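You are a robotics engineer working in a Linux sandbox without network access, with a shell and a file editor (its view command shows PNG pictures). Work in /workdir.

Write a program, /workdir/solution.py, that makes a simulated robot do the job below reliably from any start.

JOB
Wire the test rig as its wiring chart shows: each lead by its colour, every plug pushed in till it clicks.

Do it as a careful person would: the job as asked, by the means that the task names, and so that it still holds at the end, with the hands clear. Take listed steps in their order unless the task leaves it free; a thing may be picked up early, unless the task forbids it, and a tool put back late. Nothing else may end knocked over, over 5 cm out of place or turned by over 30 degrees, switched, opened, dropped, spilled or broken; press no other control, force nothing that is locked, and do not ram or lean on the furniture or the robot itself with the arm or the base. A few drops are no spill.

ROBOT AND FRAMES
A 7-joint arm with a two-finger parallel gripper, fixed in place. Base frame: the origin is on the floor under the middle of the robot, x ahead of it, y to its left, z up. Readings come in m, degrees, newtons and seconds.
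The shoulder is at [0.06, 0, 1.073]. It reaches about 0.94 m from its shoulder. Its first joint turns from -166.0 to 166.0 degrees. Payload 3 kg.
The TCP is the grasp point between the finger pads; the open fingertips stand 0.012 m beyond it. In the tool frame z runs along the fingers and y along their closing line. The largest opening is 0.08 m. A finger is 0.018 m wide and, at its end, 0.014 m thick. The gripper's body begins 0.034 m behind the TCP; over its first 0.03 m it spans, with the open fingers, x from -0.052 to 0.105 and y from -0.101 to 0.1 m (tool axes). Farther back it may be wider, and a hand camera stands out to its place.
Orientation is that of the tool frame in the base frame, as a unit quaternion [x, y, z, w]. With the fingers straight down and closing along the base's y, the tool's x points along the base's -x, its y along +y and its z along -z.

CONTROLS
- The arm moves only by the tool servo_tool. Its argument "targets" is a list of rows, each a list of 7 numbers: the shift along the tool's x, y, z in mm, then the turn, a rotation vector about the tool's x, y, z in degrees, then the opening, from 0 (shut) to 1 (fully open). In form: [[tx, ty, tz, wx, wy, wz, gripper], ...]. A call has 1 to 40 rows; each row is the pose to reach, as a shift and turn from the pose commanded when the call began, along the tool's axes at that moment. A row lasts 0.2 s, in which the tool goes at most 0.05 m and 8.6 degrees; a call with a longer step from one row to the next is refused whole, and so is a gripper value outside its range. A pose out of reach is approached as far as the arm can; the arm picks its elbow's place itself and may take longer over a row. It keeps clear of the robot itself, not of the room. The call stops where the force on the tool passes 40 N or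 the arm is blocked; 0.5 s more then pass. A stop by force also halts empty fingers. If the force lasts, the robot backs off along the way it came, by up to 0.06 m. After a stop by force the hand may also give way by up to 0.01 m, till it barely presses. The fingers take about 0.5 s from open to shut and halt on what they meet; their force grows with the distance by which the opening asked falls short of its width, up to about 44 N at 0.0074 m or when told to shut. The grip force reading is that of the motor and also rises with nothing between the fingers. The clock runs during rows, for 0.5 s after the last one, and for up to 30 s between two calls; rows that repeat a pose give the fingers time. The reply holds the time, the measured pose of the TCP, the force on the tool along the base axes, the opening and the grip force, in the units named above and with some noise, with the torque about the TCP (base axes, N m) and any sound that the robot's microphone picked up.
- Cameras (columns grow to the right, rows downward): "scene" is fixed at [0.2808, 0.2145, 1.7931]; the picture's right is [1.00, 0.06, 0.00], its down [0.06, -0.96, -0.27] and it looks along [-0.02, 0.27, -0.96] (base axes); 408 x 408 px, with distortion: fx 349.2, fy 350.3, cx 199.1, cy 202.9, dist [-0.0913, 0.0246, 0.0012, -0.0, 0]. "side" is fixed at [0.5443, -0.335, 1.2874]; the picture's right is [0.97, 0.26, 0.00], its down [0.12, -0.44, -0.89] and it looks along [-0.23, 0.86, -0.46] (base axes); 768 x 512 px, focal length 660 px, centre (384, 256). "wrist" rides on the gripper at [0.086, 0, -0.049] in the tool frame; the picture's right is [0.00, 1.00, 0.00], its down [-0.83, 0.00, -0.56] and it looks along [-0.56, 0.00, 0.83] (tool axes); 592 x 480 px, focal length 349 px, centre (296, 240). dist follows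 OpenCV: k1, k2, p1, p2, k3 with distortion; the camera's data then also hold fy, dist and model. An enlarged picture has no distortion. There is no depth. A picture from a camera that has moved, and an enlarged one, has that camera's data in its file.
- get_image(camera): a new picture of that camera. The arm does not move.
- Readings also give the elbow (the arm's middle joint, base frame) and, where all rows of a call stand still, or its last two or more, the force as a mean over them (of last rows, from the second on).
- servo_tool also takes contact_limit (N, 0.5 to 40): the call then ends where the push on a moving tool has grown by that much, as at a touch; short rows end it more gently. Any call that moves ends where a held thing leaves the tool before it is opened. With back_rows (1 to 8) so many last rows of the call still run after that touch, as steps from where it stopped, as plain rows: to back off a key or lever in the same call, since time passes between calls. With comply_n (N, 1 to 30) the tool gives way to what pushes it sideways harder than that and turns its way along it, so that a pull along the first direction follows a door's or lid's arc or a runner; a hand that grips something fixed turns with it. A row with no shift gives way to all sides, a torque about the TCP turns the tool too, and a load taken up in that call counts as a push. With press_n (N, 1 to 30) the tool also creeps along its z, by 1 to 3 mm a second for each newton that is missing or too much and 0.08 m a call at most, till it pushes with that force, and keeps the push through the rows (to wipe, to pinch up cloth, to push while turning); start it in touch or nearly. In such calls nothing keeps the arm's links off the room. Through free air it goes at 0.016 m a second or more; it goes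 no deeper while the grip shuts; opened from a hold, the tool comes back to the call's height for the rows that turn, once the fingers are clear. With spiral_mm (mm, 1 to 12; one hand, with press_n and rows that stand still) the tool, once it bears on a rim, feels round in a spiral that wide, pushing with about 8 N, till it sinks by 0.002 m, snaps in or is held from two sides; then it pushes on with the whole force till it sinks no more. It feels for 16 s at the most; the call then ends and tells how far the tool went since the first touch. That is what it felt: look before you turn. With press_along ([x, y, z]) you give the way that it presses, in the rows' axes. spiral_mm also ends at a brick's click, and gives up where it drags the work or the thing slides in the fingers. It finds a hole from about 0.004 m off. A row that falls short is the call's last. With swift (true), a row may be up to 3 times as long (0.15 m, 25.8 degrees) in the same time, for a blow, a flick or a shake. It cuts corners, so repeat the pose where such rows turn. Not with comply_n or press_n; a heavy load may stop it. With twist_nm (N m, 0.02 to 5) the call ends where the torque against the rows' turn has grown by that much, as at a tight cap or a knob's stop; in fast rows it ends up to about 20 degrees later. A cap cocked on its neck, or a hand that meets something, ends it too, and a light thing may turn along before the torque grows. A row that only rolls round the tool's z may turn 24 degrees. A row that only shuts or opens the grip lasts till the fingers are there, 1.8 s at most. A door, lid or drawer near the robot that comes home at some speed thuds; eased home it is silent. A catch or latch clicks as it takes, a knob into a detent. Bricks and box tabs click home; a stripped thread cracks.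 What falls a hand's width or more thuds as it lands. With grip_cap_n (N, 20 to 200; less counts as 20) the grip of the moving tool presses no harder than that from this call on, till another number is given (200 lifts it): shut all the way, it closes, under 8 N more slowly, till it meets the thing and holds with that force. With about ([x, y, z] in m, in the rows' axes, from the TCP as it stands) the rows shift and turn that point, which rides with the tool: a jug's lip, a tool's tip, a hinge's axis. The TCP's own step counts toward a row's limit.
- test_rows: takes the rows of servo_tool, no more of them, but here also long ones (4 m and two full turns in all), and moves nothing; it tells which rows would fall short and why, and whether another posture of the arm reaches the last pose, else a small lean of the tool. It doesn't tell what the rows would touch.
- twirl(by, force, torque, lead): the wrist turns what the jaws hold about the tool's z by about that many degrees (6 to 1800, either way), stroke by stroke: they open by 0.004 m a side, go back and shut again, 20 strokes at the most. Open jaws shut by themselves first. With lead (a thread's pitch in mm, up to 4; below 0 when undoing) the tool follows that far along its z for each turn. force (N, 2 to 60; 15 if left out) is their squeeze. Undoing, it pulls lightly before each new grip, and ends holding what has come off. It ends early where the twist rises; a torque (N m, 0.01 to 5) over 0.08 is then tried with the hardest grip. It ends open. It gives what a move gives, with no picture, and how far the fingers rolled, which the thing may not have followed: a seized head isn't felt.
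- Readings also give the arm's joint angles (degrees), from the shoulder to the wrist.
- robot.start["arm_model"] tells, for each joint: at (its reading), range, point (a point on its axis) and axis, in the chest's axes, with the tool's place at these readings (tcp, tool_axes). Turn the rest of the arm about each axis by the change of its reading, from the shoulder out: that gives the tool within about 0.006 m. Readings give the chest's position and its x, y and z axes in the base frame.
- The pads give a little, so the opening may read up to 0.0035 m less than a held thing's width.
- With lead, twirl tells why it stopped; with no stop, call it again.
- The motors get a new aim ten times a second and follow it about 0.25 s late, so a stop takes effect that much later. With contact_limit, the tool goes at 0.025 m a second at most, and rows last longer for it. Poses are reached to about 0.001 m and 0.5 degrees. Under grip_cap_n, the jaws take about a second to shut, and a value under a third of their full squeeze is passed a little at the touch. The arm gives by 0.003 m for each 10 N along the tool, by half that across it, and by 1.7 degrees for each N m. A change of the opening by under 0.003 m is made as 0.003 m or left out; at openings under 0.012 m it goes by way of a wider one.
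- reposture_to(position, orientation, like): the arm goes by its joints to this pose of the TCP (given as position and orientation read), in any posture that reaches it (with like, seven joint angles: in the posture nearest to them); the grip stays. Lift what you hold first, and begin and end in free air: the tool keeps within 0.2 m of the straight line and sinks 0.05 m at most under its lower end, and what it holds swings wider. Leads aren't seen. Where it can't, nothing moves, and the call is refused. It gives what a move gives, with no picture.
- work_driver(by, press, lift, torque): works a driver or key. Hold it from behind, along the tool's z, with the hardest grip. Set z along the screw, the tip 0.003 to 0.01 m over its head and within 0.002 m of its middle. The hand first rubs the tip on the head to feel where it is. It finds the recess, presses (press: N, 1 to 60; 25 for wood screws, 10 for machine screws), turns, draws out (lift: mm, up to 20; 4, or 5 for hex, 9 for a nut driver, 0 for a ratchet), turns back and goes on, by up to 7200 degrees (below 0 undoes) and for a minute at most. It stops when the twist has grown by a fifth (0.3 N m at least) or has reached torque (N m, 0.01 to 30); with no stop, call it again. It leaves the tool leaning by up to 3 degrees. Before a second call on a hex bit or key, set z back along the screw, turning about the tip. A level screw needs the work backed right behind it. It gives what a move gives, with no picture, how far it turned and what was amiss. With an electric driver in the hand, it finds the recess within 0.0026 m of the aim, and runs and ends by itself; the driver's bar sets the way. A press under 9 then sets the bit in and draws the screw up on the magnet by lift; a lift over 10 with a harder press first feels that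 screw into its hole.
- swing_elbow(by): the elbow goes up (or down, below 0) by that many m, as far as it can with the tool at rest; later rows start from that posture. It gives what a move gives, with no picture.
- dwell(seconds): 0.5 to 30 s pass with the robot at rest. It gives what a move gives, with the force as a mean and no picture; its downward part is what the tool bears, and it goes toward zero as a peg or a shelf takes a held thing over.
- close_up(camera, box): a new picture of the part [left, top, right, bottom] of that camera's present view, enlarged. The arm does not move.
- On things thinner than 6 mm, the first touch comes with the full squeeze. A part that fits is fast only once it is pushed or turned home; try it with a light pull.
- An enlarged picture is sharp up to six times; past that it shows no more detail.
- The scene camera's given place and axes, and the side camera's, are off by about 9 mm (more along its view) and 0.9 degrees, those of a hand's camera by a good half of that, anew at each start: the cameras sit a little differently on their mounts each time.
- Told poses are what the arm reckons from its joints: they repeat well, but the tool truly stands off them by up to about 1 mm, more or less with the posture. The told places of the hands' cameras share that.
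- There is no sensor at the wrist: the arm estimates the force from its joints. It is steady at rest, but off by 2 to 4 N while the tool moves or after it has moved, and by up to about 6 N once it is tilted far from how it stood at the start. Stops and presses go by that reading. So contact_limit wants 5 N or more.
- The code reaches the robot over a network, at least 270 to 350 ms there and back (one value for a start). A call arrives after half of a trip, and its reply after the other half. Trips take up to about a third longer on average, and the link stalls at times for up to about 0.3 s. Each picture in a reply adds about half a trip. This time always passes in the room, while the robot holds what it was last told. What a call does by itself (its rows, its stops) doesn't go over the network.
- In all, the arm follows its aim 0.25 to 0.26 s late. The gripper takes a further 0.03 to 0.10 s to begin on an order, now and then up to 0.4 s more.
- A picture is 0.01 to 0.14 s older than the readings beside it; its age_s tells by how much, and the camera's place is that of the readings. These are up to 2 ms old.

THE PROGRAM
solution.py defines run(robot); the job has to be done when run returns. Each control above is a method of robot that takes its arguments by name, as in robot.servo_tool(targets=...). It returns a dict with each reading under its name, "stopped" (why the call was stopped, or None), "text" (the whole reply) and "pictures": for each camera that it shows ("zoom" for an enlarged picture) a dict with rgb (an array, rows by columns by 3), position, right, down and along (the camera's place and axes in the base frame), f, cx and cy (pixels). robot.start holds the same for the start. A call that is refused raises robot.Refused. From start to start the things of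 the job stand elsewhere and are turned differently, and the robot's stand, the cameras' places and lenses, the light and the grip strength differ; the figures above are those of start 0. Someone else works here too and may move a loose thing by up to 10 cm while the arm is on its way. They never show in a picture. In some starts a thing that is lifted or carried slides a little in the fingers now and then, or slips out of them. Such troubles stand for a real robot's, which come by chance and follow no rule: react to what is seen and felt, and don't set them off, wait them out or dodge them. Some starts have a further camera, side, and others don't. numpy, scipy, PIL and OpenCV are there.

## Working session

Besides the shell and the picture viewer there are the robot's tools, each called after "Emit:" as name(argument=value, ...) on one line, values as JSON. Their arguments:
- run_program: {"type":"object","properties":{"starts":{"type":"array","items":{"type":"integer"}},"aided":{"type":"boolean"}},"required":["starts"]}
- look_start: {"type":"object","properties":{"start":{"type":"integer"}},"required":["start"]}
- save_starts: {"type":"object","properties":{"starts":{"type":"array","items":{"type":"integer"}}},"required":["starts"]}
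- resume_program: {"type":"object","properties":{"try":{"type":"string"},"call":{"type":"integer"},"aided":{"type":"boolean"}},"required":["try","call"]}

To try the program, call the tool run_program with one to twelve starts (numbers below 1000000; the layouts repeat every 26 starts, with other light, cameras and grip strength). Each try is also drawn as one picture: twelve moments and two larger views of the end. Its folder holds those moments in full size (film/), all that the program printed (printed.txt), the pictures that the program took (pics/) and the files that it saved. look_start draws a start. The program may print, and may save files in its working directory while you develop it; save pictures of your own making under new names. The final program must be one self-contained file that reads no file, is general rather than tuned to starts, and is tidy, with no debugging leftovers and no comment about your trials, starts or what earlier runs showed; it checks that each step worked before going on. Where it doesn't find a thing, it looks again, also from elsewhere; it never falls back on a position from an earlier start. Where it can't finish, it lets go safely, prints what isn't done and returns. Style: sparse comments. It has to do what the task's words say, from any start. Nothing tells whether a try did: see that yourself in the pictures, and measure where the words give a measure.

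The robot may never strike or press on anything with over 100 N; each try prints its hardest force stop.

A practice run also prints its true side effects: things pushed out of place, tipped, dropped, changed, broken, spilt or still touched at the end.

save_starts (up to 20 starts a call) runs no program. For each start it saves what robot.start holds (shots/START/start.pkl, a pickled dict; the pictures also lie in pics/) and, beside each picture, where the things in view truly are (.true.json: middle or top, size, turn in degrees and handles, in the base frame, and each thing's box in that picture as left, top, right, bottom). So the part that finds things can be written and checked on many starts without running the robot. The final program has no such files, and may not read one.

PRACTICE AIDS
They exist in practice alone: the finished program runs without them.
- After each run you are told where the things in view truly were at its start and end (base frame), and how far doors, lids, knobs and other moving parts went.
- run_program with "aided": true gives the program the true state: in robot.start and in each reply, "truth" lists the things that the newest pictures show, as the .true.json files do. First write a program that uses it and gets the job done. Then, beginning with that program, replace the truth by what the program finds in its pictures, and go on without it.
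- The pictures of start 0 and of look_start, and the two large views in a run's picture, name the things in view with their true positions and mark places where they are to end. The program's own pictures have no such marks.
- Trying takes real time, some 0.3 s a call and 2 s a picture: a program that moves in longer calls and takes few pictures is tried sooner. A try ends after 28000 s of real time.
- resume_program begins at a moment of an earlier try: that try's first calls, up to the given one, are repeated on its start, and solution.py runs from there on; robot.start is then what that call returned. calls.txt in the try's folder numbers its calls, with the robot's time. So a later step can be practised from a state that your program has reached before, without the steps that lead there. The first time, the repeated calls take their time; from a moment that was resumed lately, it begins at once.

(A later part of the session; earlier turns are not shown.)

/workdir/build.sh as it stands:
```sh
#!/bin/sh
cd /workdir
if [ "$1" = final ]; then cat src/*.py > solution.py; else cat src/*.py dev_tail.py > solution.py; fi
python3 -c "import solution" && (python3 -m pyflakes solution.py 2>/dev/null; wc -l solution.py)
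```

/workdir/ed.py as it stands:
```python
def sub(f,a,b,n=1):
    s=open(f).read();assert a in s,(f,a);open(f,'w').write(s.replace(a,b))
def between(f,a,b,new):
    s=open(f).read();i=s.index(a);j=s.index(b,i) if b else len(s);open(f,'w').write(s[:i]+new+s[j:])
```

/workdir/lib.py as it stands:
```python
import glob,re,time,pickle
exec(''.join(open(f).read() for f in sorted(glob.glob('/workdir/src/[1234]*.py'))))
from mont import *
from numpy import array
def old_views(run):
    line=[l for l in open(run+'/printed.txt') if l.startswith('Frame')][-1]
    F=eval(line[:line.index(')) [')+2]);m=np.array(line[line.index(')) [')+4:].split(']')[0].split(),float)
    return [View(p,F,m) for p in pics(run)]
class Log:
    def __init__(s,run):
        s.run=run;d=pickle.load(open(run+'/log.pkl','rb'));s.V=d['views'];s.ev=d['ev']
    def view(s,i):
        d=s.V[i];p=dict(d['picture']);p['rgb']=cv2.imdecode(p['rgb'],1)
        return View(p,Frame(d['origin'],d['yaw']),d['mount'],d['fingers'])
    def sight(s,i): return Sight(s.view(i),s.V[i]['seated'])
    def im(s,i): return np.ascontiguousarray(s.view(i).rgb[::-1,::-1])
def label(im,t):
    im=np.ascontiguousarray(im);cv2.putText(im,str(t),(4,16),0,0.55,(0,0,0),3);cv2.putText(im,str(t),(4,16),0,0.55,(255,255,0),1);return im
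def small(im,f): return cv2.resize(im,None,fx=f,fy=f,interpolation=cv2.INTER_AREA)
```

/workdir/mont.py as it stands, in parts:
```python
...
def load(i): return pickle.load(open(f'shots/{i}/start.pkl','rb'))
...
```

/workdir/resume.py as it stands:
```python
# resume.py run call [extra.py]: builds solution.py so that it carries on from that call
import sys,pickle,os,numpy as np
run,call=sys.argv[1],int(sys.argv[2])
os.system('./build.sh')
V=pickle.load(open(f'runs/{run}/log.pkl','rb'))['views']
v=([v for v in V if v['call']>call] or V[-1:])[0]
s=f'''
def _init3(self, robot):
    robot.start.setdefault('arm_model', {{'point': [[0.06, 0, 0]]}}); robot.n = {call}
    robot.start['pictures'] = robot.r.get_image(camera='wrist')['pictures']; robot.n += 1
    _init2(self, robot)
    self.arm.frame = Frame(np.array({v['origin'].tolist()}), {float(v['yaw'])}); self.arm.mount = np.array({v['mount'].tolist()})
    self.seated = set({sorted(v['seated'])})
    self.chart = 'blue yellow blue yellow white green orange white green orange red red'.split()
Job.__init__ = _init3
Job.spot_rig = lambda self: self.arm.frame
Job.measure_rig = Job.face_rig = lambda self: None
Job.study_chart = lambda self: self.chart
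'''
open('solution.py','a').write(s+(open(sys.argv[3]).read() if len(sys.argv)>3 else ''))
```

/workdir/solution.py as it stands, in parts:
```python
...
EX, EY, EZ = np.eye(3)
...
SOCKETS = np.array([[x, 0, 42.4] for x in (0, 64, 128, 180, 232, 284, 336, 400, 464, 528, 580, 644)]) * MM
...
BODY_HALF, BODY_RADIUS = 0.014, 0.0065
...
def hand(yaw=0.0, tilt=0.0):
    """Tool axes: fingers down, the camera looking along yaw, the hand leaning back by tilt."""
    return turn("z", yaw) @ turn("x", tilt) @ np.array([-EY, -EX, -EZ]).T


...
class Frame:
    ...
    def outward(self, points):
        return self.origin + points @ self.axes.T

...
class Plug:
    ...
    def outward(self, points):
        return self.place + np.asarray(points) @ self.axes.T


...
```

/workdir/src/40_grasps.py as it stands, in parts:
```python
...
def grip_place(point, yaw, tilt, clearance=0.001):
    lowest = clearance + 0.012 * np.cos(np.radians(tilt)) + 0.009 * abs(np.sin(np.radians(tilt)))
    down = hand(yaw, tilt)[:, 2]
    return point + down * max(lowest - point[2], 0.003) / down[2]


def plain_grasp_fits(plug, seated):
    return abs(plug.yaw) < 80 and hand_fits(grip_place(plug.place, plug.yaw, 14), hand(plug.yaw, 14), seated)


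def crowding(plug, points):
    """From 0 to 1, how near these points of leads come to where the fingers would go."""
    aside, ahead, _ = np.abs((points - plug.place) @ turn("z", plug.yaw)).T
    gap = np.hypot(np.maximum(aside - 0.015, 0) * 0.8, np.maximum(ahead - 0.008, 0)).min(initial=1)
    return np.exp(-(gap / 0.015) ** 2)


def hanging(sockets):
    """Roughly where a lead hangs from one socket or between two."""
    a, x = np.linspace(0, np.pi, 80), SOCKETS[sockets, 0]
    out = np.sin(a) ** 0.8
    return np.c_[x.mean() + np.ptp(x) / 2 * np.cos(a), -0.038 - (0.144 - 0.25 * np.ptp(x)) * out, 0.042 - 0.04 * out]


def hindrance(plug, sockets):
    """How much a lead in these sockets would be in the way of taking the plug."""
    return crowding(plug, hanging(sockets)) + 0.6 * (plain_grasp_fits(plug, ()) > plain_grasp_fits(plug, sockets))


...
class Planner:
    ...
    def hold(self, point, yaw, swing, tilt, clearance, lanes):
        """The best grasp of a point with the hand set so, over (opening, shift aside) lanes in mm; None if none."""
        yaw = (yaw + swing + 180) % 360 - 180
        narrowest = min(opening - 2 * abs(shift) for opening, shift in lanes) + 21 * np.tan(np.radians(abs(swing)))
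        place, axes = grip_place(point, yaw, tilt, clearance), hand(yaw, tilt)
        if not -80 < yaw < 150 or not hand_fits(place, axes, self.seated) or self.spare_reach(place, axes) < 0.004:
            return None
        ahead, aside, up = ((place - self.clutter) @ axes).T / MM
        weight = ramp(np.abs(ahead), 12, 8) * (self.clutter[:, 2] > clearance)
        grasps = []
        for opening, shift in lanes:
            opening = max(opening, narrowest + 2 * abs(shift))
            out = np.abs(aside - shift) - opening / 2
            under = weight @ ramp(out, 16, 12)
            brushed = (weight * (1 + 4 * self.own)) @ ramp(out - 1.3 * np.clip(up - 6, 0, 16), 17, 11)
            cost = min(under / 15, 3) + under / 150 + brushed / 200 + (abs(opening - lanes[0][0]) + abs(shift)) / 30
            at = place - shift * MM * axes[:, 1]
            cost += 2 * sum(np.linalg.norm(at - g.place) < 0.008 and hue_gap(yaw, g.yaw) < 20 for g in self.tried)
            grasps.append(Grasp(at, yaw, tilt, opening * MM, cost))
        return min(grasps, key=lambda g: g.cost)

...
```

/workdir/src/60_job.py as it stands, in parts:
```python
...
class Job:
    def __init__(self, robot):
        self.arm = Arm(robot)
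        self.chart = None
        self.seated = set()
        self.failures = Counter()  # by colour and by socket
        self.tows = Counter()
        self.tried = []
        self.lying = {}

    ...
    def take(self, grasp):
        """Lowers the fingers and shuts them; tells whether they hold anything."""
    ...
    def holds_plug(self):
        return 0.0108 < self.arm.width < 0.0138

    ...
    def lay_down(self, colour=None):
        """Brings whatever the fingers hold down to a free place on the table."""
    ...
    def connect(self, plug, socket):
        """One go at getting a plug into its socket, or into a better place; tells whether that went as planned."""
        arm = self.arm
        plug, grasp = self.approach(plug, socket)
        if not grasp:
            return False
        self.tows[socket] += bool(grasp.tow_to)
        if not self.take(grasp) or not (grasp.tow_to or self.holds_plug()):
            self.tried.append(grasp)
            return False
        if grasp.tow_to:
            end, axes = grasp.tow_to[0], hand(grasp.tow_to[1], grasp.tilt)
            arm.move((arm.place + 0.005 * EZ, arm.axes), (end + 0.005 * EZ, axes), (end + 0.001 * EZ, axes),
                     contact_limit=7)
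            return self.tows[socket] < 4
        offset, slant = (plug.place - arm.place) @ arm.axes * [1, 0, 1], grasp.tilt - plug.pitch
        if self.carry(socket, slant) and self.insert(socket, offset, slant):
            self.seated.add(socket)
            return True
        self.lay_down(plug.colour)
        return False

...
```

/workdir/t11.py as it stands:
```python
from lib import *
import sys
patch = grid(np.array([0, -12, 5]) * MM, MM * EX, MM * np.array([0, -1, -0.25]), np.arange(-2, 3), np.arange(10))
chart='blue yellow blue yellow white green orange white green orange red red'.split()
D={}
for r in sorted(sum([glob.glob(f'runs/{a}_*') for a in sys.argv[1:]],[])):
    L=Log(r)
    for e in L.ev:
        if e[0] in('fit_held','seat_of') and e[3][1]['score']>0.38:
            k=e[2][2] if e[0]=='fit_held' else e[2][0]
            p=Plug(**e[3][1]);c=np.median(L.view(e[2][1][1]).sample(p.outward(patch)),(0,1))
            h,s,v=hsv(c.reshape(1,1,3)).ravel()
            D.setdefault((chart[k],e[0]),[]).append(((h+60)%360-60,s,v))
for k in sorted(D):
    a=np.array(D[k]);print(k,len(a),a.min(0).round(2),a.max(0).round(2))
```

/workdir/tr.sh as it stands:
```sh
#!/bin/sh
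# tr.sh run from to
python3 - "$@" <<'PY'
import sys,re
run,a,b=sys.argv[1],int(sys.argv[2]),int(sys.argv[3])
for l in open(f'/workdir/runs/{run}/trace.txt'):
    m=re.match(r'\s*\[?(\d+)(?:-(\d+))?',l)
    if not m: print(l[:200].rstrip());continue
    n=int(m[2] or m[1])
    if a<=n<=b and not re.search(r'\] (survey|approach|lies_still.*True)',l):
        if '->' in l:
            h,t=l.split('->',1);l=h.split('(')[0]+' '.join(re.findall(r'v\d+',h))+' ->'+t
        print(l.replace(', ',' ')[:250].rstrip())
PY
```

```bash
cd /workdir && cat > t12.py <<'E'
import sys,glob,pickle,numpy as np
for pre in sys.argv[1:]:
  for d in sorted(glob.glob(f'runs/{pre}_*')):
    try: ev=pickle.load(open(d+'/log.pkl','rb'))['ev']
    except Exception: continue
    goes=[];last=None
    for name,n,a,r in ev:
        if name=='plan': last=(a[1][1],a[2],r and r[1])
        if name=='connect':
            goes.append((n,a[2],last,r));last=None
    for i,(n,k,l,r) in enumerate(goes):
        if l and l[2] and (l[2]['tow_to'] or l[2]['cost']>0.9 or not r):
            p,_,g=l
            s=f"{d[5:]} @{n} k{k} plug {(p['place']*1000).round().astype(int).tolist()} y{p['yaw']:.0f} cost {g['cost']:.1f} ok {int(r)}"
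            if g['tow_to']:
                s+=f" TOW off {np.linalg.norm(g['place'][:2]-p['place'][:2])*1000:.0f} by {((g['tow_to'][0]-g['place'])[:2]*1000).round().astype(int).tolist()}"
                nx=[x for x in goes[i+1:] if x[1]==k and x[2]]
                if nx:
                    q,_,h=nx[0][2]
                    s+=f" => {(q['place']*1000).round().astype(int).tolist()} y{q['yaw']:.0f} "+(f"{'TOW' if h['tow_to'] else 'dir'} {h['cost']:.1f}" if h else 'none')
            print(s.replace(', ',' '))
        elif not r: print(d[5:],'@',n,'k',k,'no grasp')
E
python3 t12.py 011 013 017 | grep -v "017_start117 @[2-7]"; ls runs | cut -c1-3 | uniq -c | tr '\n' ' '; sed -n '/^def clutter_round/,/^def [a-z_]*(/p' src/30_plugs.py; sed -n '/^def follow_cable/,$p' src/30_plugs.py
```

```text
011_start10 @88 k6 plug [463 -72 8] y13 cost 1.1 ok 1 TOW off 59 by [-44 -109] => [411 -194 8] y54 dir 0.1
011_start10 @152 k10 plug [523 -26 10] y-9 cost 2.5 ok 1 TOW off 106 by [62 -34] => [493 -91 11] y55 TOW 0.6
011_start10 @168 k10 plug [493 -91 11] y55 cost 0.6 ok 1 TOW off 38 by [-31 -91] => [474 -187 8] y70 dir 0.0
011_start10 @228 k7 plug [254 -59 9] y10 cost 1.0 ok 1 TOW off 52 by [21 -107] => [324 -189 8] y-65 dir 0.1
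011_start10 @328 k2 plug [49 -62 8] y-4 cost 2.5 ok 1 TOW off 73 by [-10 -28] => [47 -82 8] y-19 TOW 1.1
011_start10 @344 k2 plug [47 -82 8] y-19 cost 1.1 ok 1 TOW off 66 by [22 -85] => [60 -216 7] y-85 dir 0.5
011_start12 @20 k8 plug [401 -76 7] y-26 cost 0.9 ok 1
011_start12 @83 k6 plug [515 -48 8] y-18 cost 1.0 ok 1 TOW off 45 by [-16 -89] => [438 -151 7] y64 dir 0.1
011_start12 @186 k7 plug [293 -103 7] y-34 cost 0.4 ok 1 TOW off 24 by [14 -81] => [312 -188 9] y-64 dir 0.0
011_start2 @110 k5 plug [328 -48 7] y-17 cost 1.1 ok 1 TOW off 53 by [-30 -14] => [286 -60 8] y-2 dir 0.0
011_start2 @150 k8 plug [377 -61 7] y-27 cost 1.4 ok 1
011_start2 @173 k4 plug [244 -119 8] y-12 cost 0.8 ok 0 TOW off 65 by [-2 56] => [244 -119 9] y-13 TOW 1.0
011_start2 @190 k4 plug [244 -119 9] y-13 cost 1.0 ok 0 TOW off 79 by [2 55] => [244 -119 8] y-12 TOW 1.0
011_start2 @207 k4 plug [244 -119 8] y-12 cost 1.0 ok 0 TOW off 72 by [0 55] => [244 -122 9] y-4 TOW 0.7
011_start2 @286 k2 plug [73 -103 8] y-37 cost 0.6 ok 1 TOW off 38 by [23 -100] => [99 -210 8] y-65 dir 0.1
011_start2 @323 k4 plug [244 -122 9] y-4 cost 0.7 ok 0 TOW off 72 by [-10 31] => [244 -122 9] y-3 TOW 0.9
011_start2 @338 k4 plug [244 -122 9] y-3 cost 0.9 ok 0 TOW off 86 by [-10 31] => [245 -125 8] y3 TOW 0.8
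011_start2 @353 k4 plug [245 -125 8] y3 cost 0.8 ok 0 TOW off 72 by [-19 36] => [246 -130 9] y11 TOW 0.8
011_start2 @368 k4 plug [246 -130 9] y11 cost 0.8 ok 0 TOW off 72 by [-29 40] => [246 -130 9] y11 TOW 0.9
011_start2 @383 k4 plug [246 -130 9] y11 cost 0.9 ok 0 TOW off 86 by [-32 56] => [246 -130 9] y11 TOW 1.0
011_start2 @398 k4 plug [246 -130 9] y11 cost 1.0 ok 0 TOW off 99 by [-34 57]
011_start3 @41 k6 plug [469 -81 8] y20 cost 1.2 ok 1 TOW off 38 by [2 18] => [483 -59 8] y5 dir 0.4
011_start6 @65 k8 plug [414 -124 7] y-33 cost 1.0 ok 1
011_start6 @132 k7 plug [267 -61 8] y3 cost 1.3 ok 1 TOW off 38 by [73 -119] => [364 -198 8] y-66 dir 0.0
011_start6 @171 k9 plug [527 -121 7] y55 cost 1.4 ok 1
011_start6 @276 k2 plug [47 -66 8] y-4 cost 1.7 ok 1 TOW off 94 by [82 -24] => [128 -133 7] y-64 dir 0.7
011_start7 @127 k6 plug [440 -119 8] y47 cost 0.4 ok 1 TOW off 24 by [-18 -69] => [423 -193 8] y65 dir 0.1
011_start7 @250 k2 plug [-4 -105 7] y-35 cost 0.4 ok 1 TOW off 45 by [26 -38] => [-2 -132 8] y-16 dir 0.1
011_start7 @287 k0 plug [-32 -80 7] y48 cost 0.9 ok 1
011_start8 @153 k9 plug [528 -73 7] y-25 cost 0.4 ok 1 TOW off 32 by [-1 -35] => [516 -102 7] y-17 dir 0.1
011_start8 @193 k6 plug [482 -48 7] y-5 cost 1.0 ok 1 TOW off 80 by [7 -102] => [467 -196 8] y80 dir 0.1
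011_start8 @294 k1 plug [119 -87 8] y25 cost 1.0 ok 1 TOW off 53 by [-37 -114] => [74 -222 7] y71 dir 0.1
011_start9 @85 k6 plug [471 -81 8] y19 cost 0.6 ok 1 TOW off 38 by [-12 -71] => [440 -164 7] y65 dir 0.1
011_start9 @186 k7 plug [257 -56 8] y7 cost 1.0 ok 1 TOW off 46 by [25 -110] => [328 -167 8] y-44 dir 0.0
011_start9 @265 k1 plug [148 -106 7] y-3 cost 0.3 ok 1 TOW off 24 by [31 0] => [179 -104 7] y-3 dir 0.0
011_start9 @302 k3 plug [286 -122 8] y-35 cost 0.4 ok 0
011_start9 @315 k3 plug [284 -123 9] y-73 cost 0.6 ok 1 TOW off 52 by [50 -108] => [225 -163 7] y-29 dir 0.0
013_start14 @30 k8 plug [449 -138 7] y19 cost 0.1 ok 0
013_start14 @94 k7 plug [252 -87 7] y-28 cost 0.8 ok 0
013_start14 @114 k4 plug [212 -59 9] y5 cost 0.1 ok 0
013_start14 @178 k9 plug [562 -57 7] y1 cost 0.0 ok 0
013_start14 @220 k9 plug [536 -82 8] y-61 cost 0.3 ok 1 TOW off 52 by [46 -3] => [538 -88 7] y-56 dir 1.0
013_start14 @236 k9 plug [538 -88 7] y-56 cost 1.0 ok 1
013_start14 @260 k10 plug [624 -127 7] y4 cost 0.1 ok 0
013_start14 @280 k11 plug [676 -123 7] y4 cost 0.0 ok 0
013_start14 @341 k0 plug [-14 -79 8] y18 cost 0.0 ok 0
013_start14 @359 k2 plug [35 -63 9] y16 cost 0.5 ok 1 TOW off 45 by [18 1] => [64 -60 9] y-1 dir 0.1
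013_start14 @375 k2 plug [64 -60 9] y-1 cost 0.1 ok 0
013_start14 @435 k3 plug [310 -137 8] y-24 cost 1.0 ok 1 TOW off 53 by [52 -61] => [345 -186 7] y-16 dir 0.0
013_start14 @451 k3 plug [345 -186 7] y-16 cost 0.0 ok 0
013_start14 @490 k1 plug [288 -127 8] y-91 cost 1.4 ok 0 TOW off 52 by [48 -125] => [288 -127 8] y-91 TOW 1.5
013_start14 @501 k1 plug [288 -127 8] y-91 cost 1.5 ok 0 TOW off 51 by [5 -96] => [287 -128 7] y-91 dir 4.2
013_start14 @514 k1 plug [287 -128 7] y-91 cost 4.2 ok 0
013_start14 @532 k1 plug [265 -137 11] y-111 cost 2.8 ok 0
013_start14 @544 k1 plug [264 -140 8] y-113 cost 0.6 ok 1 TOW off 0 by [-15 -40] => [261 -145 7] y-113 TOW 0.6
013_start14 @560 k1 plug [261 -145 7] y-113 cost 0.6 ok 0 TOW off 51 by [26 -105] => [282 -194 7] y-96 dir 0.9
013_start14 @576 k1 plug [282 -194 7] y-96 cost 0.9 ok 1
013_start17 @95 k4 plug [210 -89 8] y60 cost 0.9 ok 0
013_start17 @113 k4 plug [254 -82 8] y51 cost 1.1 ok 1
013_start17 @137 k9 plug [530 -53 8] y4 cost 0.0 ok 0
013_start17 @178 k6 plug [476 -55 8] y1 cost 0.8 ok 1 TOW off 66 by [-1 -95] => [447 -183 8] y69 dir 0.1
013_start17 @194 k6 plug [447 -183 8] y69 cost 0.1 ok 0
013_start17 @212 k6 plug [389 -104 23] y42 cost 0.7 ok 1 TOW off 58 by [-40 -89] => [423 -169 8] y32 dir 0.0
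013_start17 @252 k10 plug [576 -162 8] y-5 cost 0.0 ok 0
013_start17 @272 k11 plug [628 -167 8] y-5 cost 0.0 ok 0
013_start17 @378 k2 plug [2 -109 7] y-21 cost 0.1 ok 0
013_start17 @396 k0 plug [-34 -87 7] y41 cost 0.0 ok 0
013_start18 @30 k4 plug [247 -88 7] y28 cost 0.3 ok 1 TOW off 32 by [-30 -21] => [230 -104 8] y27 dir 0.0
013_start18 @48 k4 plug [230 -104 8] y27 cost 0.0 ok 0
013_start18 @68 k8 plug [395 -48 7] y11 cost 0.0 ok 0
013_start18 @88 k7 plug [286 -62 8] y24 cost 0.0 ok 0
013_start18 @184 k8 plug [396 -61 8] y-27 cost 2.1 ok 1 TOW off 106 by [79 -81]
013_start18 @ 206 k 8 no grasp
013_start18 @ 218 k 8 no grasp
013_start18 @226 k9 plug [558 -98 8] y0 cost 0.0 ok 0
013_start18 @246 k6 plug [504 -97 9] y-4 cost 0.6 ok 1 TOW off 45 by [3 -83] => [497 -171 8] y18 dir 0.0
013_start18 @264 k6 plug [497 -171 8] y18 cost 0.0 ok 0
013_start18 @328 k11 plug [649 -163 7] y14 cost 0.1 ok 0
013_start18 @348 k10 plug [580 -155 7] y51 cost 0.0 ok 0
013_start18 @410 k3 plug [170 -125 8] y5 cost 0.0 ok 0
013_start18 @428 k1 plug [115 -122 8] y26 cost 0.0 ok 0
013_start18 @509 k0 plug [-16 -93 7] y48 cost 0.5 ok 0
013_start18 @ 553 k 8 no grasp
013_start18 @ 565 k 8 no grasp
013_start18 @ 577 k 8 no grasp
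013_start18 @ 589 k 8 no grasp
013_start18 @ 601 k 8 no grasp
013_start18 @ 613 k 8 no grasp
013_start2 @30 k9 plug [489 -52 7] y21 cost 0.0 ok 0
013_start2 @95 k10 plug [582 -162 7] y8 cost 0.0 ok 0
013_start2 @115 k11 plug [635 -148 8] y-9 cost 0.0 ok 0
013_start2 @180 k5 plug [327 -50 7] y-17 cost 1.1 ok 0 TOW off 53 by [-30 -12] => [327 -50 8] y-16 TOW 1.2
013_start2 @195 k8 plug [377 -65 8] y-17 cost 1.1 ok 0
013_start2 @215 k5 plug [327 -50 8] y-16 cost 1.2 ok 1 TOW off 45 by [-33 -12] => [298 -62 8] y-16 dir 0.2
013_start2 @233 k5 plug [298 -62 8] y-16 cost 0.2 ok 0
013_start2 @253 k3 plug [181 -102 8] y-2 cost 0.0 ok 0
013_start2 @273 k1 plug [129 -100 8] y-4 cost 0.0 ok 0
013_start2 @337 k4 plug [239 -120 8] y-9 cost 0.9 ok 1 TOW off 100 by [15 41] => [243 -80 9] y-5 dir 0.0
013_start2 @376 k7 plug [277 -102 8] y-11 cost 2.5 ok 1 TOW off 87 by [61 -20] => [279 -152 8] y-59 dir 0.0
013_start2 @392 k7 plug [279 -152 8] y-59 cost 0.0 ok 0
013_start2 @431 k0 plug [-5 -170 7] y19 cost 0.1 ok 0
013_start2 @449 k2 plug [44 -153 8] y19 cost 0.1 ok 0
013_start2 @510 k8 plug [381 -72 8] y-16 cost 1.7 ok 1 TOW off 88 by [99 1] => [434 -81 7] y19 dir 0.1
013_start2 @547 k5 plug [342 -106 8] y45 cost 1.4 ok 1 TOW off 102 by [-115 -17] => [329 -155 8] y50 TOW 0.6
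013_start2 @563 k5 plug [329 -155 8] y50 cost 0.6 ok 0 TOW off 38 by [-74 -54] => [323 -157 8] y12 dir 0.4
013_start20 @30 k9 plug [536 -136 8] y-8 cost 0.0 ok 0
013_start20 @50 k6 plug [484 -129 8] y-8 cost 0.0 ok 0
013_start20 @70 k10 plug [645 -57 7] y0 cost 0.0 ok 0
013_start20 @111 k5 plug [393 -58 8] y-0 cost 0.0 ok 0
013_start20 @173 k6 plug [417 -113 8] y-3 cost 1.0 ok 0
013_start20 @251 k7 plug [279 -68 8] y-7 cost 1.1 ok 1 TOW off 52 by [52 -112] => [353 -209 8] y-71 dir 0.1
013_start20 @289 k3 plug [168 -113 7] y-14 cost 0.0 ok 0
013_start20 @307 k1 plug [119 -96 8] y8 cost 0.0 ok 0
013_start23 @30 k8 plug [421 -74 7] y31 cost 0.0 ok 0
013_start23 @118 k7 plug [317 -108 9] y-42 cost 0.5 ok 1 TOW off 31 by [21 -81] => [336 -194 8] y-66 dir 0.0
013_start23 @160 k9 plug [529 -63 8] y4 cost 0.4 ok 0
013_start23 @246 k10 plug [605 -74 11] y-71 cost 1.3 ok 0 TOW off 44 by [26 -16] => [596 -57 11] y-56 TOW 1.0
013_start23 @261 k10 plug [596 -57 11] y-56 cost 1.0 ok 1 TOW off 31 by [11 -31] => [563 -39 12] y7 TOW 0.5
013_start23 @277 k10 plug [563 -39 12] y7 cost 0.5 ok 1 TOW off 22 by [27 -21] => [591 -55 10] y-15 dir 1.0
013_start23 @293 k10 plug [591 -55 10] y-15 cost 1.0 ok 0
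013_start23 @311 k10 plug [582 -45 12] y-5 cost 0.5 ok 0 TOW off 22 by [17 -15] => [596 -53 10] y-14 dir 1.1
013_start23 @327 k3 plug [178 -110 9] y2 cost 0.1 ok 0
013_start23 @345 k1 plug [126 -113 9] y3 cost 0.0 ok 0
013_start23 @406 k2 plug [-11 -90 7] y-39 cost 0.4 ok 1 TOW off 52 by [33 -41] => [-6 -115 8] y-17 dir 0.0
013_start23 @422 k2 plug [-6 -115 8] y-17 cost 0.0 ok 0
013_start23 @460 k0 plug [-34 -67 8] y46 cost 0.4 ok 1 TOW off 58 by [-43 -38] => [-48 -120 8] y64 dir 0.0
013_start23 @476 k0 plug [-48 -120 8] y64 cost 0.0 ok 0
013_start23 @515 k10 plug [596 -53 10] y-14 cost 1.1 ok 1
017_start104 @150 k5 plug [370 -76 8] y28 cost 1.7 ok 1 TOW off 87 by [-12 12] => [371 -61 7] y23 TOW 1.0
017_start104 @167 k5 plug [371 -61 7] y23 cost 1.0 ok 1 TOW off 33 by [18 -3] => [406 -58 7] y10 dir 0.0
017_start104 @278 k3 plug [194 -72 8] y-38 cost 0.9 ok 1
017_start104 @301 k4 plug [235 -86 8] y-31 cost 0.4 ok 1 TOW off 38 by [20 22] => [234 -63 8] y-3 dir 0.0
017_start104 @342 k7 plug [293 -81 9] y-20 cost 0.5 ok 1 TOW off 24 by [8 -86] => [315 -174 7] y-62 dir 0.0
017_start105 @55 k7 plug [316 -105 8] y-35 cost 0.9 ok 1
017_start105 @81 k3 plug [212 -94 8] y50 cost 1.7 ok 1 TOW off 103 by [-110 -16] => [259 -106 10] y-42 dir 1.9
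017_start105 @125 k3 plug [259 -106 10] y-42 cost 1.9 ok 0
017_start105 @140 k3 plug [265 -113 10] y-70 cost 1.5 ok 1
017_start105 @193 k8 plug [393 -86 7] y-37 cost 1.1 ok 1 TOW off 92 by [71 -75] => [384 -135 7] y-40 TOW 0.4
017_start105 @210 k8 plug [384 -135 7] y-40 cost 0.4 ok 1 TOW off 45 by [29 -55] => [386 -191 7] y-54 dir 0.0
017_start105 @276 k6 plug [485 -66 8] y5 cost 1.4 ok 1 TOW off 66 by [-50 -114] => [437 -203 7] y66 dir 0.1
017_start105 @387 k0 plug [-25 -59 8] y40 cost 0.9 ok 1
017_start106 @126 k5 plug [328 -50 7] y-17 cost 1.0 ok 1 TOW off 52 by [-30 -12] => [285 -62 9] y-1 dir 0.0
017_start106 @169 k8 plug [378 -62 8] y-27 cost 1.1 ok 1 TOW off 84 by [68 -29] => [427 -132 7] y-65 TOW 0.5
017_start106 @186 k8 plug [427 -132 7] y-65 cost 0.5 ok 1 TOW off 51 by [49 -88] => [348 -129 8] y26 dir 0.7
017_start106 @344 k2 plug [73 -105 8] y-38 cost 0.6 ok 1 TOW off 38 by [23 -98] => [99 -215 7] y-69 dir 0.1
017_start108 @103 k6 plug [493 -52 8] y-10 cost 1.2 ok 1 TOW off 32 by [-10 -98] => [450 -159 7] y64 dir 0.1
017_start108 @195 k4 plug [234 -93 8] y30 cost 0.5 ok 1 TOW off 45 by [-23 -78] => [203 -182 7] y51 dir 0.0
017_start108 @237 k7 plug [221 -62 11] y51 cost 2.1 ok 1 TOW off 52 by [-84 -19] => [197 -68 9] y30 TOW 2.4
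017_start108 @256 k7 plug [197 -68 9] y30 cost 2.4 ok 1 TOW off 67 by [-33 -10] => [181 -79 9] y40 dir 3.5
017_start108 @276 k7 plug [181 -79 9] y40 cost 3.5 ok 1
017_start108 @299 k3 plug [106 -75 7] y-27 cost 1.0 ok 1
017_start109 @152 k5 plug [389 -83 7] y26 cost 0.7 ok 1 TOW off 45 by [-20 -101] => [359 -203 8] y65 dir 0.0
017_start109 @195 k9 plug [535 -124 8] y33 cost 1.3 ok 1
017_start115 @79 k9 plug [517 -127 7] y-24 cost 1.0 ok 1
017_start115 @102 k6 plug [463 -82 8] y22 cost 0.5 ok 1 TOW off 32 by [3 19] => [479 -58 7] y7 dir 0.2
017_start115 @190 k8 plug [424 -70 8] y1 cost 0.5 ok 1 TOW off 45 by [29 10] => [454 -61 8] y-4 dir 0.0
017_start115 @232 k5 plug [372 -66 8] y23 cost 1.9 ok 1 TOW off 100 by [-114 -27] => [332 -177 7] y66 dir 0.0
017_start115 @343 k0 plug [-32 -79 7] y48 cost 1.0 ok 1
017_start117 @129 k9 plug [519 -68 8] y-22 cost 0.6 ok 1 TOW off 46 by [2 -70] => [548 -148 7] y-55 dir 0.0
017_start117 @171 k6 plug [524 -38 10] y-39 cost 2.0 ok 1 TOW off 44 by [-62 -138] => [487 -126 17] y-168 TOW 1.6
017_start117 @188 k6 plug [487 -126 17] y-168 cost 1.6 ok 1 TOW off 24 by [-22 -98] => [487 -140 12] y-101 dir 3.2
017_start119 @130 k4 plug [271 -115 7] y32 cost 0.9 ok 1
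017_start119 @180 k8 plug [433 -78 7] y-33 cost 0.7 ok 1 TOW off 79 by [59 -33] => [446 -104 8] y-17 dir 0.0
017_start119 @225 k5 plug [376 -56 9] y-1 cost 1.1 ok 1 TOW off 101 by [-28 -4] => [337 -108 9] y60 dir 0.7
017_start119 @346 k2 plug [61 -72 8] y-15 cost 1.4 ok 1 TOW off 80 by [80 -34] => [145 -165 7] y-75 TOW 0.5
017_start119 @363 k2 plug [145 -165 7] y-75 cost 0.5 ok 1 TOW off 52 by [67 -66] => [121 -176 8] y-20 dir 0.4
017_start119 @ 428 k 9 no grasp
017_start119 @479 k9 plug [527 -37 30] y-5 cost 0.6 ok 0
017_start126 @105 k6 plug [504 -58 8] y-10 cost 0.8 ok 1 TOW off 39 by [-23 -92] => [442 -165 7] y67 dir 0.0
017_start126 @196 k7 plug [285 -79 7] y-28 cost 0.6 ok 1 TOW off 38 by [-12 -61] => [294 -102 8] y-35 TOW 0.4
017_start126 @239 k7 plug [294 -102 8] y-35 cost 0.4 ok 1 TOW off 24 by [14 -83] => [314 -191 8] y-64 dir 0.0
017_start126 @349 k0 plug [-38 -68 7] y47 cost 0.3 ok 1 TOW off 59 by [-44 -37] => [-55 -122 7] y64 dir 0.2
017_start128 @151 k6 plug [509 -51 8] y-11 cost 0.9 ok 1 TOW off 45 by [-21 -100] => [442 -168 7] y66 dir 0.0
017_start128 @218 k7 plug [305 -109 8] y-41 cost 0.4 ok 1 TOW off 24 by [16 -77] => [324 -192 8] y-64 dir 0.0
      1 003       1 004       1 005      12 006       1 007       1 008       4 009       1 010       8 011       3 012       6 013       3 014       4 015       1 016      10 017 def clutter_round(plug, sights):
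    """Points near the plug that the sights show as filled by a lead, and which of them are its own lead's."""
    offsets = np.mgrid[-70:71:2, -116:51:2, 2:53:2].reshape(3, -1).T * MM
    points = plug.place * [1, 1, 0] + offsets @ turn("z", plug.yaw).T
    votes, empty = np.zeros((len(PIN), len(points)), int), np.zeros(len(points), bool)
    for sight in sights:
        view, pixels = sight.view, sight.view.project(points)
        seen = view.shows(points) & (pick(sight.valid.astype(np.uint8), pixels, 0) > 0)
        itself = paint(view, [plug.outward(BODY), plug.outward(BOOT)], 4)
        pin = paint(view, [plug.outward(PIN_SHAPE)], 4)
        filled = itself | pin
        for k, colour in enumerate(PIN):
            lead = ndimage.binary_dilation(sight.lead(colour), iterations=2)
            filled |= lead
            if colour == plug.colour:
                lead &= ~itself
            if colour in (plug.colour, "white"):
                lead &= ~pin
            votes[k] += seen & (pick(lead.astype(np.uint8), pixels, 0) > 0)
        empty |= seen & (pick(filled.astype(np.uint8), pixels, 0) == 0)
    keep = (votes.max(0) >= 2) & ~empty
    return points[keep], votes.argmax(0)[keep] == list(PIN).index(plug.colour)


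def follow_cable(plug, points):
def follow_cable(plug, points):
    """(place, yaw) every few millimetres along the cable behind a plug, from the points of its lead."""
    place, back = plug.outward(-0.024 * EY), -plug.axes[:, 1]
    trail = [(place, plug.yaw)]
    while len(trail) < 14:
        near = points[np.linalg.norm((points - place - 0.007 * back) * [1, 1, 0.7], axis=1) < 0.005]
        if len(near) < 3:
            break
        back = unit(back + 1.5 * unit(near.mean(0) - place) * [1, 1, 0.3])
        place = near.mean(0)
        trail.append((place, heading(-back)))
    return trail
```

```bash
cd /workdir && python3 - <<'E'
from ed import *
sub('src/60_job.py','''        self.tows[socket] += bool(grasp.tow_to)
        if not self.take(grasp) or not (grasp.tow_to or self.holds_plug()):''','''        self.tows[socket] = self.tows[socket] + 1 if grasp.tow_to else 0
        if not self.take(grasp) or not (grasp.tow_to or self.holds_plug()):''')
sub('src/60_job.py','''            self.seated.add(socket)
            return True
        self.lay_down(plug.colour)''','''            self.seated.add(socket)
            return True
        self.tried.append(grasp)
        self.lay_down(plug.colour)''')
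sub('src/60_job.py','''        self.tows = Counter()
''','''        self.tows = Counter()  # in a row, by socket
''')
sub('src/40_grasps.py','''        place, axes = grip_place(point, yaw, tilt, clearance), hand(yaw, tilt)
''','''        clearance = max(clearance, point[2] - BODY_RADIUS - 0.001)
        place, axes = grip_place(point, yaw, tilt, clearance), hand(yaw, tilt)
''')
E
./build.sh; cat > t13.py <<'E'
import sys,glob,pickle,numpy as np
from solution import *
chart='blue yellow blue yellow white green orange white green orange red red'.split()
tot=0
for pre in sys.argv[1:]:
  for d in sorted(glob.glob(f'runs/{pre}_*')):
    L=pickle.load(open(d+'/log.pkl','rb'));ev=L['ev'];V=L['views']
    for i,(name,n,a,r) in enumerate(ev):
        if name=='survey': plugs=[Plug(**p[1]) for p in r]
        if name=='next_plug' and r[0]:
            c=r[0][1]['colour'];seated=[v for v in V if v['call']>n][0]['seated']
            ends=sorted((p for p in plugs if p.colour==c),key=lambda p:p.outward(-0.09*EY)[0])
            if len(ends)<2: continue
            tot+=1
            S=[k for k in range(12) if chart[k]==c]
            T=[(np.abs(ends[j].place-SOCKETS[S[j]])@[8,4,0],hindrance(ends[1-j],[S[j]]),plain_grasp_fits(ends[j],seated),2*ends[j].score) for j in (0,1)]
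            f=lambda w:min((0,1),key=lambda j:T[j][0]+w*T[j][1]-T[j][2]-T[j][3])
            if f(1)!=f(3): print(d[5:],n,c,'was',S[f(1)],'w2',S[f(2)],[(p.place[:2]*1000).round().astype(int).tolist()+[int(p.yaw)] for p in ends],np.round(T,1).tolist())
print(tot)
E
python3 t13.py 011 017 | sed 's/, / /g'
```

```text
1431 solution.py
011_start10 203 white was 4 w2 7 [[196 -58 -12] [245 -69 -12]] [[0.5 1.0 1.0 2.0] [1.5 0.0 1.0 1.7]]
011_start12 59 orange was 9 w2 6 [[518 -49 -6] [570 -54 -6]] [[1.7 0.0 1.0 2.0] [0.6 1.0 1.0 2.0]]
011_start2 61 red was 10 w2 10 [[583 -160 6] [634 -154 6]] [[0.7 0.0 1.0 2.0] [0.7 0.0 1.0 2.0]]
011_start2 169 white was 4 w2 4 [[246 -118 -12] [264 -133 6]] [[0.6 0.5 1.0 2.0] [1.6 0.0 1.0 2.0]]
011_start2 186 white was 4 w2 4 [[245 -119 -12] [264 -133 6]] [[0.6 0.5 1.0 2.0] [1.6 0.0 1.0 2.0]]
011_start2 203 white was 4 w2 4 [[246 -119 -12] [267 -134 6]] [[0.6 0.4 1.0 2.0] [1.6 0.0 1.0 2.0]]
011_start2 336 white was 4 w2 4 [[243 -119 0] [266 -133 6]] [[0.6 0.4 1.0 2.0] [1.6 0.0 1.0 2.0]]
011_start2 366 white was 4 w2 4 [[244 -128 12] [267 -135 24]] [[0.6 0.4 1.0 2.0] [1.6 0.0 1.0 2.0]]
011_start2 381 white was 4 w2 4 [[245 -129 12] [265 -132 24]] [[0.6 0.4 1.0 2.0] [1.6 0.0 1.0 2.0]]
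011_start2 396 white was 4 w2 4 [[245 -127 12] [267 -132 18]] [[0.6 0.4 1.0 2.0] [1.6 0.0 1.0 2.0]]
011_start6 106 white was 4 w2 7 [[208 -77 6] [261 -74 0]] [[0.5 0.6 1.0 2.0] [1.4 0.0 1.0 2.0]]
011_start6 167 orange was 9 w2 9 [[496 -127 30] [528 -122 54]] [[1.8 0.0 1.0 2.0] [0.5 0.5 1.0 2.0]]
011_start6 253 blue was 0 w2 2 [[-12 -53 -18] [36 -71 -18]] [[0.3 0.3 1.0 1.8] [1.0 0.0 1.0 1.9]]
011_start8 16 red was 11 w2 10 [[599 -175 0] [651 -174 0]] [[0.9 0.0 1.0 2.0] [0.8 0.1 1.0 2.0]]
011_start9 163 white was 4 w2 7 [[204 -53 -6] [256 -54 -6]] [[0.4 0.8 1.0 2.0] [1.4 0.0 1.0 2.0]]
017_start105 77 yellow was 3 w2 3 [[141 -107 42] [213 -93 48]] [[1.0 0.0 1.0 2.0] [0.6 0.2 1.0 2.0]]
017_start105 249 orange was 9 w2 9 [[496 -82 6] [548 -74 6]] [[1.6 0.0 1.0 2.0] [0.5 0.5 1.0 2.0]]
017_start108 76 orange was 9 w2 6 [[497 -58 -18] [547 -74 -18]] [[1.5 0.0 1.0 2.0] [0.4 0.6 1.0 2.0]]
017_start108 191 white was 4 w2 4 [[235 -92 30] [223 -60 48]] [[0.4 1.0 1.0 2.0] [1.7 0.0 0.0 2.0]]
017_start108 210 white was 4 w2 7 [[202 -183 54] [221 -59 48]] [[1.0 1.0 1.0 2.0] [1.7 0.0 0.0 2.0]]
017_start109 191 orange was 9 w2 6 [[500 -149 30] [537 -124 30]] [[1.9 0.0 1.0 2.0] [0.6 0.7 1.0 2.0]]
017_start117 125 orange was 9 w2 9 [[526 -32 -42] [519 -67 -24]] [[1.7 0.0 0.0 1.9] [0.3 1.0 1.0 1.7]]
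017_start117 144 orange was 9 w2 6 [[524 -37 -36] [551 -147 -60]] [[1.7 0.0 0.0 2.0] [0.8 1.0 1.0 2.0]]
017_start117 303 white was 4 w2 7 [[214 -87 24] [262 -68 24]] [[0.5 0.6 1.0 2.0] [1.4 0.0 1.0 2.0]]
017_start119 76 yellow was 3 w2 1 [[144 -59 6] [196 -53 6]] [[0.9 0.0 1.0 2.0] [0.3 0.3 1.0 2.0]]
017_start126 78 orange was 9 w2 6 [[515 -66 12] [566 -57 6]] [[1.7 0.0 1.0 2.0] [0.5 1.0 1.0 2.0]]
017_start126 211 white was 4 w2 4 [[237 -64 -18] [261 -128 -18]] [[0.3 0.7 1.0 2.0] [1.6 0.0 1.0 2.0]]
017_start128 124 orange was 9 w2 6 [[524 -90 0] [480 -88 36]] [[1.9 0.0 1.0 2.0] [0.7 1.0 1.0 2.0]]
128
```

```bash
cd /workdir && python3 - <<'E'
from ed import *
sub('src/40_grasps.py','''    return crowding(plug, hanging(sockets)) + 0.6 * (plain_grasp_fits(plug, ()) > plain_grasp_fits(plug, sockets))
''','''    covered = crowding(plug, hanging(sockets))
    return covered + 0.6 * (not plain_grasp_fits(plug, sockets)) if plain_grasp_fits(plug, ()) else 3 * covered
''')
E
python3 resume.py 017_start117 203; grep -n "^203\|^ *203" runs/017_start117/calls.txt | cut -c1-120
```

```text
1432 solution.py
203:203 436.5 s servo_tool
```

Emit:
resume_program(try="017_start117", call=203, aided=true)

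```text
start 117: the program ran to its end; ended at 986 s after 258 calls; force stops 0; side effects: none; picture: runs/018_start117/film.png
truly, at the start (base frame, m): blue lead middle [0.385, 0.468, 0.743]; blue plug middle [0.486, 0.487, 0.746], turned -94.0 degrees; blue plug middle [0.479, 0.433, 0.747], turned -95.0 degrees; yellow lead middle [0.475, 0.425, 0.743]; yellow plug middle [0.576, 0.443, 0.746], turned -95.0 degrees; yellow plug middle [0.572, 0.391, 0.746], turned -95.0 degrees; white lead middle [0.477, 0.279, 0.743]; white plug middle [0.56, 0.34, 0.746], turned -68.0 degrees; white plug middle [0.579, 0.292, 0.746], turned -68.0 degrees; green lead middle [0.491, 0.179, 0.744]; green plug middle [0.581, 0.223, 0.746], turned -78.0 degrees; green plug middle [0.592, 0.172, 0.746], turned -81.0 degrees; orange lead middle [0.497, 0.096, 0.744]; orange plug middle [0.597, 0.095, 0.747], turned -107.0 degrees; orange plug middle [0.585, 0.043, 0.746], turned -105.0 degrees; red lead middle [0.441, -0.06, 0.743]
truly, at the end (base frame, m): blue lead middle [0.537, 0.49, 0.764]; blue plug middle [0.631, 0.554, 0.782], turned -90.0 degrees; blue plug middle [0.63, 0.426, 0.783], turned -91.0 degrees; yellow lead middle [0.537, 0.432, 0.761]; yellow plug middle [0.633, 0.49, 0.782], turned -90.0 degrees; yellow plug middle [0.633, 0.374, 0.782], turned -90.0 degrees; white lead middle [0.543, 0.234, 0.765]; white plug middle [0.633, 0.322, 0.782], turned -90.0 degrees; white plug middle [0.633, 0.154, 0.782], turned -90.0 degrees; green lead middle [0.542, 0.18, 0.761]; green plug middle [0.631, 0.27, 0.782], turned -89.0 degrees; green plug middle [0.63, 0.091, 0.782], turned -92.0 degrees; orange lead middle [0.566, 0.143, 0.766];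 orange plug middle [0.631, 0.218, 0.782], turned -89.0 degrees; orange plug middle [0.631, 0.026, 0.782], turned -91.0 degrees; red lead middle [0.536, -0.058, 0.762]
seated 12 tows {} fails cpu 50 real 660
```

```bash
cd /workdir; ./tr.sh 018_start117 203 226 | cut -c1-150 | grep -v " take \["; echo; ./tr.sh 017_start119 405 520 | grep -v " take \[" | cut -c1-150 | head -70; python3 t11.py 011 013 015 017 2>&1 | tail -8
```

```text
[204-206] next_plug  -> (<orange [486.0 -137.9 6.5] yaw -108.0 pitch 0.0 s 0.96> 6)
[210-210] place_plug v1 v2 -> <orange [484.5 -140.2 12.6] yaw -103.6 pitch -25.1 s 0.91>
[210-210] plan v1 v2 -> <G [463.7 -135.2 27.9] yaw 76 tilt 4 open 16 TOW ([458.8 -213.5 13.6] 150) cost 0.35>
   211 t452 approach [463.6 -134.7 110.4] F [1.0 0.4 1.5] w 79.9
[212-212] plan v1 v2 v3 -> <G [463.9 -135.1 27.6] yaw 76 tilt 4 open 16 TOW ([459.0 -198.5 13.6] 150) cost 0.28>
[212-218] take  -> True
   219 t468 connect [458.6 -198.9 15.5] F [0.5 2.2 4.9] w 5.0
[206-219] connect  -> True
   220 t469 let_go [458.7 -199.1 15.6] F [0.6 2.0 1.7] w 28.1
   221 t474 let_go [461.4 -193.1 108.6] F [1.3 -0.2 -0.7] w 28.1
[221-223] next_plug  -> (<orange [460.9 -128.4 6.5] yaw -132.0 pitch 0.0 s 0.93> 6)

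[406-406] seat_of v101 -> <yellow [179.8 -14.2 42.4] yaw 0.0 pitch 0.0 s 0.58>
[406-406] seat_of v101 -> <white [232.2 -14.2 42.4] yaw 0.0 pitch 0.0 s 0.49>
[406-406] seat_of v101 -> <green [283.3 -14.8 42.4] yaw 0.0 pitch 0.0 s 0.53>
[408-408] seat_of v102 -> <yellow [336.2 -13.8 42.4] yaw 0.0 pitch 0.0 s 0.52>
[408-408] seat_of v102 -> <white [400.0 -14.0 42.4] yaw 0.0 pitch 0.0 s 0.44>
[408-408] seat_of v102 -> <green [463.8 -13.8 42.4] yaw 0.0 pitch 0.0 s 0.50>
[410-410] seat_of v103 -> <white [336.0 -13.8 42.4] yaw 0.0 pitch 0.0 s 0.39>
[410-410] seat_of v103 -> <white [400.0 -14.0 42.4] yaw 0.0 pitch 0.0 s 0.41>
[410-410] seat_of v103 -> <green [463.5 -14.2 42.4] yaw 0.0 pitch 0.0 s 0.46>
[412-412] seat_of v104 -> <orange [336.0 -13.5 42.4] yaw 0.0 pitch 0.0 s 0.59>
[412-412] seat_of v104 -> <white [399.8 -13.8 42.4] yaw 0.0 pitch 0.0 s 0.43>
[412-412] seat_of v104 -> <green [463.8 -13.8 42.4] yaw 0.0 pitch 0.0 s 0.47>
[414-414] seat_of v105 -> <yellow [528.2 -14.2 42.4] yaw 0.0 pitch 0.0 s 0.47>
[414-414] seat_of v105 -> <red [580.2 -14.0 42.4] yaw 0.0 pitch 0.0 s 0.51>
[414-414] seat_of v105 -> <red [644.2 -13.8 42.4] yaw 0.0 pitch 0.0 s 0.55>
[416-416] seat_of v106 -> <white [527.8 -13.5 42.4] yaw 0.0 pitch 0.0 s 0.35>
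[416-416] seat_of v106 -> <red [580.0 -13.8 42.4] yaw 0.0 pitch 0.0 s 0.44>
[416-416] seat_of v106 -> <red [644.0 -13.5 42.4] yaw 0.0 pitch 0.0 s 0.48>
[418-418] seat_of v107 -> <yellow [527.8 -14.2 42.4] yaw 0.0 pitch 0.0 s 0.49>
[418-418] seat_of v107 -> <red [579.8 -14.2 42.4] yaw 0.0 pitch 0.0 s 0.52>
[418-418] seat_of v107 -> <red [644.0 -13.8 42.4] yaw 0.0 pitch 0.0 s 0.51>
[402-418] inspect  -> None
[418-428] next_plug  -> (<orange [526.0 -20.7 6.5] yaw 0.0 pitch 0.0 s 0.66> 9)
[432-432] place_plug v113 v114 -> <orange [527.5 -30.8 26.7] yaw -3.0 pitch -30.7 s 0.21>
[432-432] plan v113 v114 -> <G [526.4 -51.6 42.0] yaw -3 tilt 4 open 16 TOW ([527.5 -80.8 13.6] 0) cost 0.33>
   433 t923 approach [526.7 -51.4 110.1] F [0.4 -0.1 1.6] w 79.4
[434-434] plan v113 v114 v115 -> None
[428-434] connect  -> False
[436-436] seat_of v116 -> <orange [528.0 -14.0 42.4] yaw 0.0 pitch 0.0 s 0.49>
   437 t928 reseat [527.6 -18.8 109.9] F [0.8 -0.4 1.7] w 79.4
[437-443] take  -> True
   444 t942 nudge [527.3 -44.7 48.1] F [0.2 -0.1 1.7] w 12.2 pop
   445 t944 draw_out [528.2 -63.7 45.2] F [0.5 -0.5 1.6] w 12.2
[443-445] draw_out  -> True
[446-446] fit_held v117 -> <orange [528.1 -57.7 39.5] yaw -0.5 pitch -0.1 s 0.42>
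[446-446] ring_shift v117 -> ([-0.3 0.0 0.3] 0.6577233)
   447 t948 insert [528.6 -33.7 47.5] F [1.3 -0.6 1.5] w 12.2
   448 t951 insert [527.5 -25.5 48.0] F [0.4 -5.7 2.4] w 12.2
   449 t953 press [527.6 -23.3 48.3] F [0.1 -11.2 3.7] w 12.2
   450 t955 press [527.3 -19.2 47.8] F [-0.3 -16.2 4.1] w 12.2 snap
   451 t958 press [527.4 -19.0 47.6] F [0.7 -23.4 4.9] w 12.2
[448-451] push_home  -> True
[445-451] insert  -> True
   452 t960 let_go [527.4 -19.0 47.6] F [0.3 -0.8 0.9] w 22.1
   453 t963 let_go [527.8 -31.1 107.8] F [-0.3 0.4 0.9] w 22.1
[436-453] reseat  -> None
[434-453] inspect  -> None
[455-455] seat_of v118 -> <blue [1.2 -14.2 42.4] yaw 0.0 pitch 0.0 s 0.47>
[455-455] seat_of v118 -> <yellow [64.0 -14.0 42.4] yaw 0.0 pitch 0.0 s 0.53>
[455-455] seat_of v118 -> <blue [127.5 -14.2 42.4] yaw 0.0 pitch 0.0 s 0.54>
[457-457] seat_of v119 -> <yellow [180.0 -14.2 42.4] yaw 0.0 pitch 0.0 s 0.58>
[457-457] seat_of v119 -> <white [232.2 -14.2 42.4] yaw 0.0 pitch 0.0 s 0.49>
[457-457] seat_of v119 -> <green [283.8 -14.8 42.4] yaw 0.0 pitch 0.0 s 0.53>
[459-459] seat_of v120 -> <yellow [336.2 -13.8 42.4] yaw 0.0 pitch 0.0 s 0.52>
[459-459] seat_of v120 -> <white [399.8 -13.8 42.4] yaw 0.0 pitch 0.0 s 0.43>
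[459-459] seat_of v120 -> <green [463.3 -14.0 42.4] yaw 0.0 pitch 0.0 s 0.52>
[461-461] seat_of v121 -> <white [336.2 -13.8 42.4] yaw 0.0 pitch 0.0 s 0.39>
[461-461] seat_of v121 -> <white [400.2 -14.0 42.4] yaw 0.0 pitch 0.0 s 0.43>
[461-461] seat_of v121 -> <green [463.3 -14.0 42.4] yaw 0.0 pitch 0.0 s 0.46>
[463-463] seat_of v122 -> <orange [336.0 -13.2 42.4] yaw 0.0 pitch 0.0 s 0.56>
[463-463] seat_of v122 -> <white [399.8 -13.8 42.4] yaw 0.0 pitch 0.0 s 0.44>
[463-463] seat_of v122 -> <green [463.5 -13.2 42.4] yaw 0.0 pitch 0.0 s 0.46>
[465-465] seat_of v123 -> <white [527.8 -13.5 42.4] yaw 0.0 pitch 0.0 s 0.47>
[465-465] seat_of v123 -> <red [579.8 -13.8 42.4] yaw 0.0 pitch 0.0 s 0.50>
[465-465] seat_of v123 -> <red [644.0 -13.2 42.4] yaw 0.0 pitch 0.0 s 0.55>
[467-467] seat_of v124 -> <yellow [527.5 -13.0 42.4] yaw 0.0 pitch 0.0 s 0.36>
[467-467] seat_of v124 -> <red [580.0 -13.5 42.4] yaw 0.0 pitch 0.0 s 0.44>
[467-467] seat_of v124 -> <red [644.0 -13.5 42.4] yaw 0.0 pitch 0.0 s 0.49>
[469-469] seat_of v125 -> <yellow [527.5 -13.2 42.4] yaw 0.0 pitch 0.0 s 0.51>
[469-469] seat_of v125 -> <red [579.8 -13.5 42.4] yaw 0.0 pitch 0.0 s 0.51>
('orange', 'fit_held') 62 [19.53  0.8   0.41] [25.53  0.91  0.76]
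('orange', 'seat_of') 81 [25.23  0.26  0.87] [53.18  0.81  1.  ]
('red', 'fit_held') 60 [1.84 0.76 0.31] [6.36 0.85 0.66]
('red', 'seat_of') 85 [1.86 0.59 0.64] [5.83 0.82 1.  ]
('white', 'fit_held') 63 [1.429e+01 1.000e-02 3.500e-01] [216.     0.23   0.84]
('white', 'seat_of') 80 [0.   0.   0.77] [1.8947e+02 1.8000e-01 1.0000e+00]
('yellow', 'fit_held') 60 [42.29  0.83  0.4 ] [50.59  0.92  0.75]
('yellow', 'seat_of') 63 [45.    0.5   0.83] [60.    0.86  1.  ]
```

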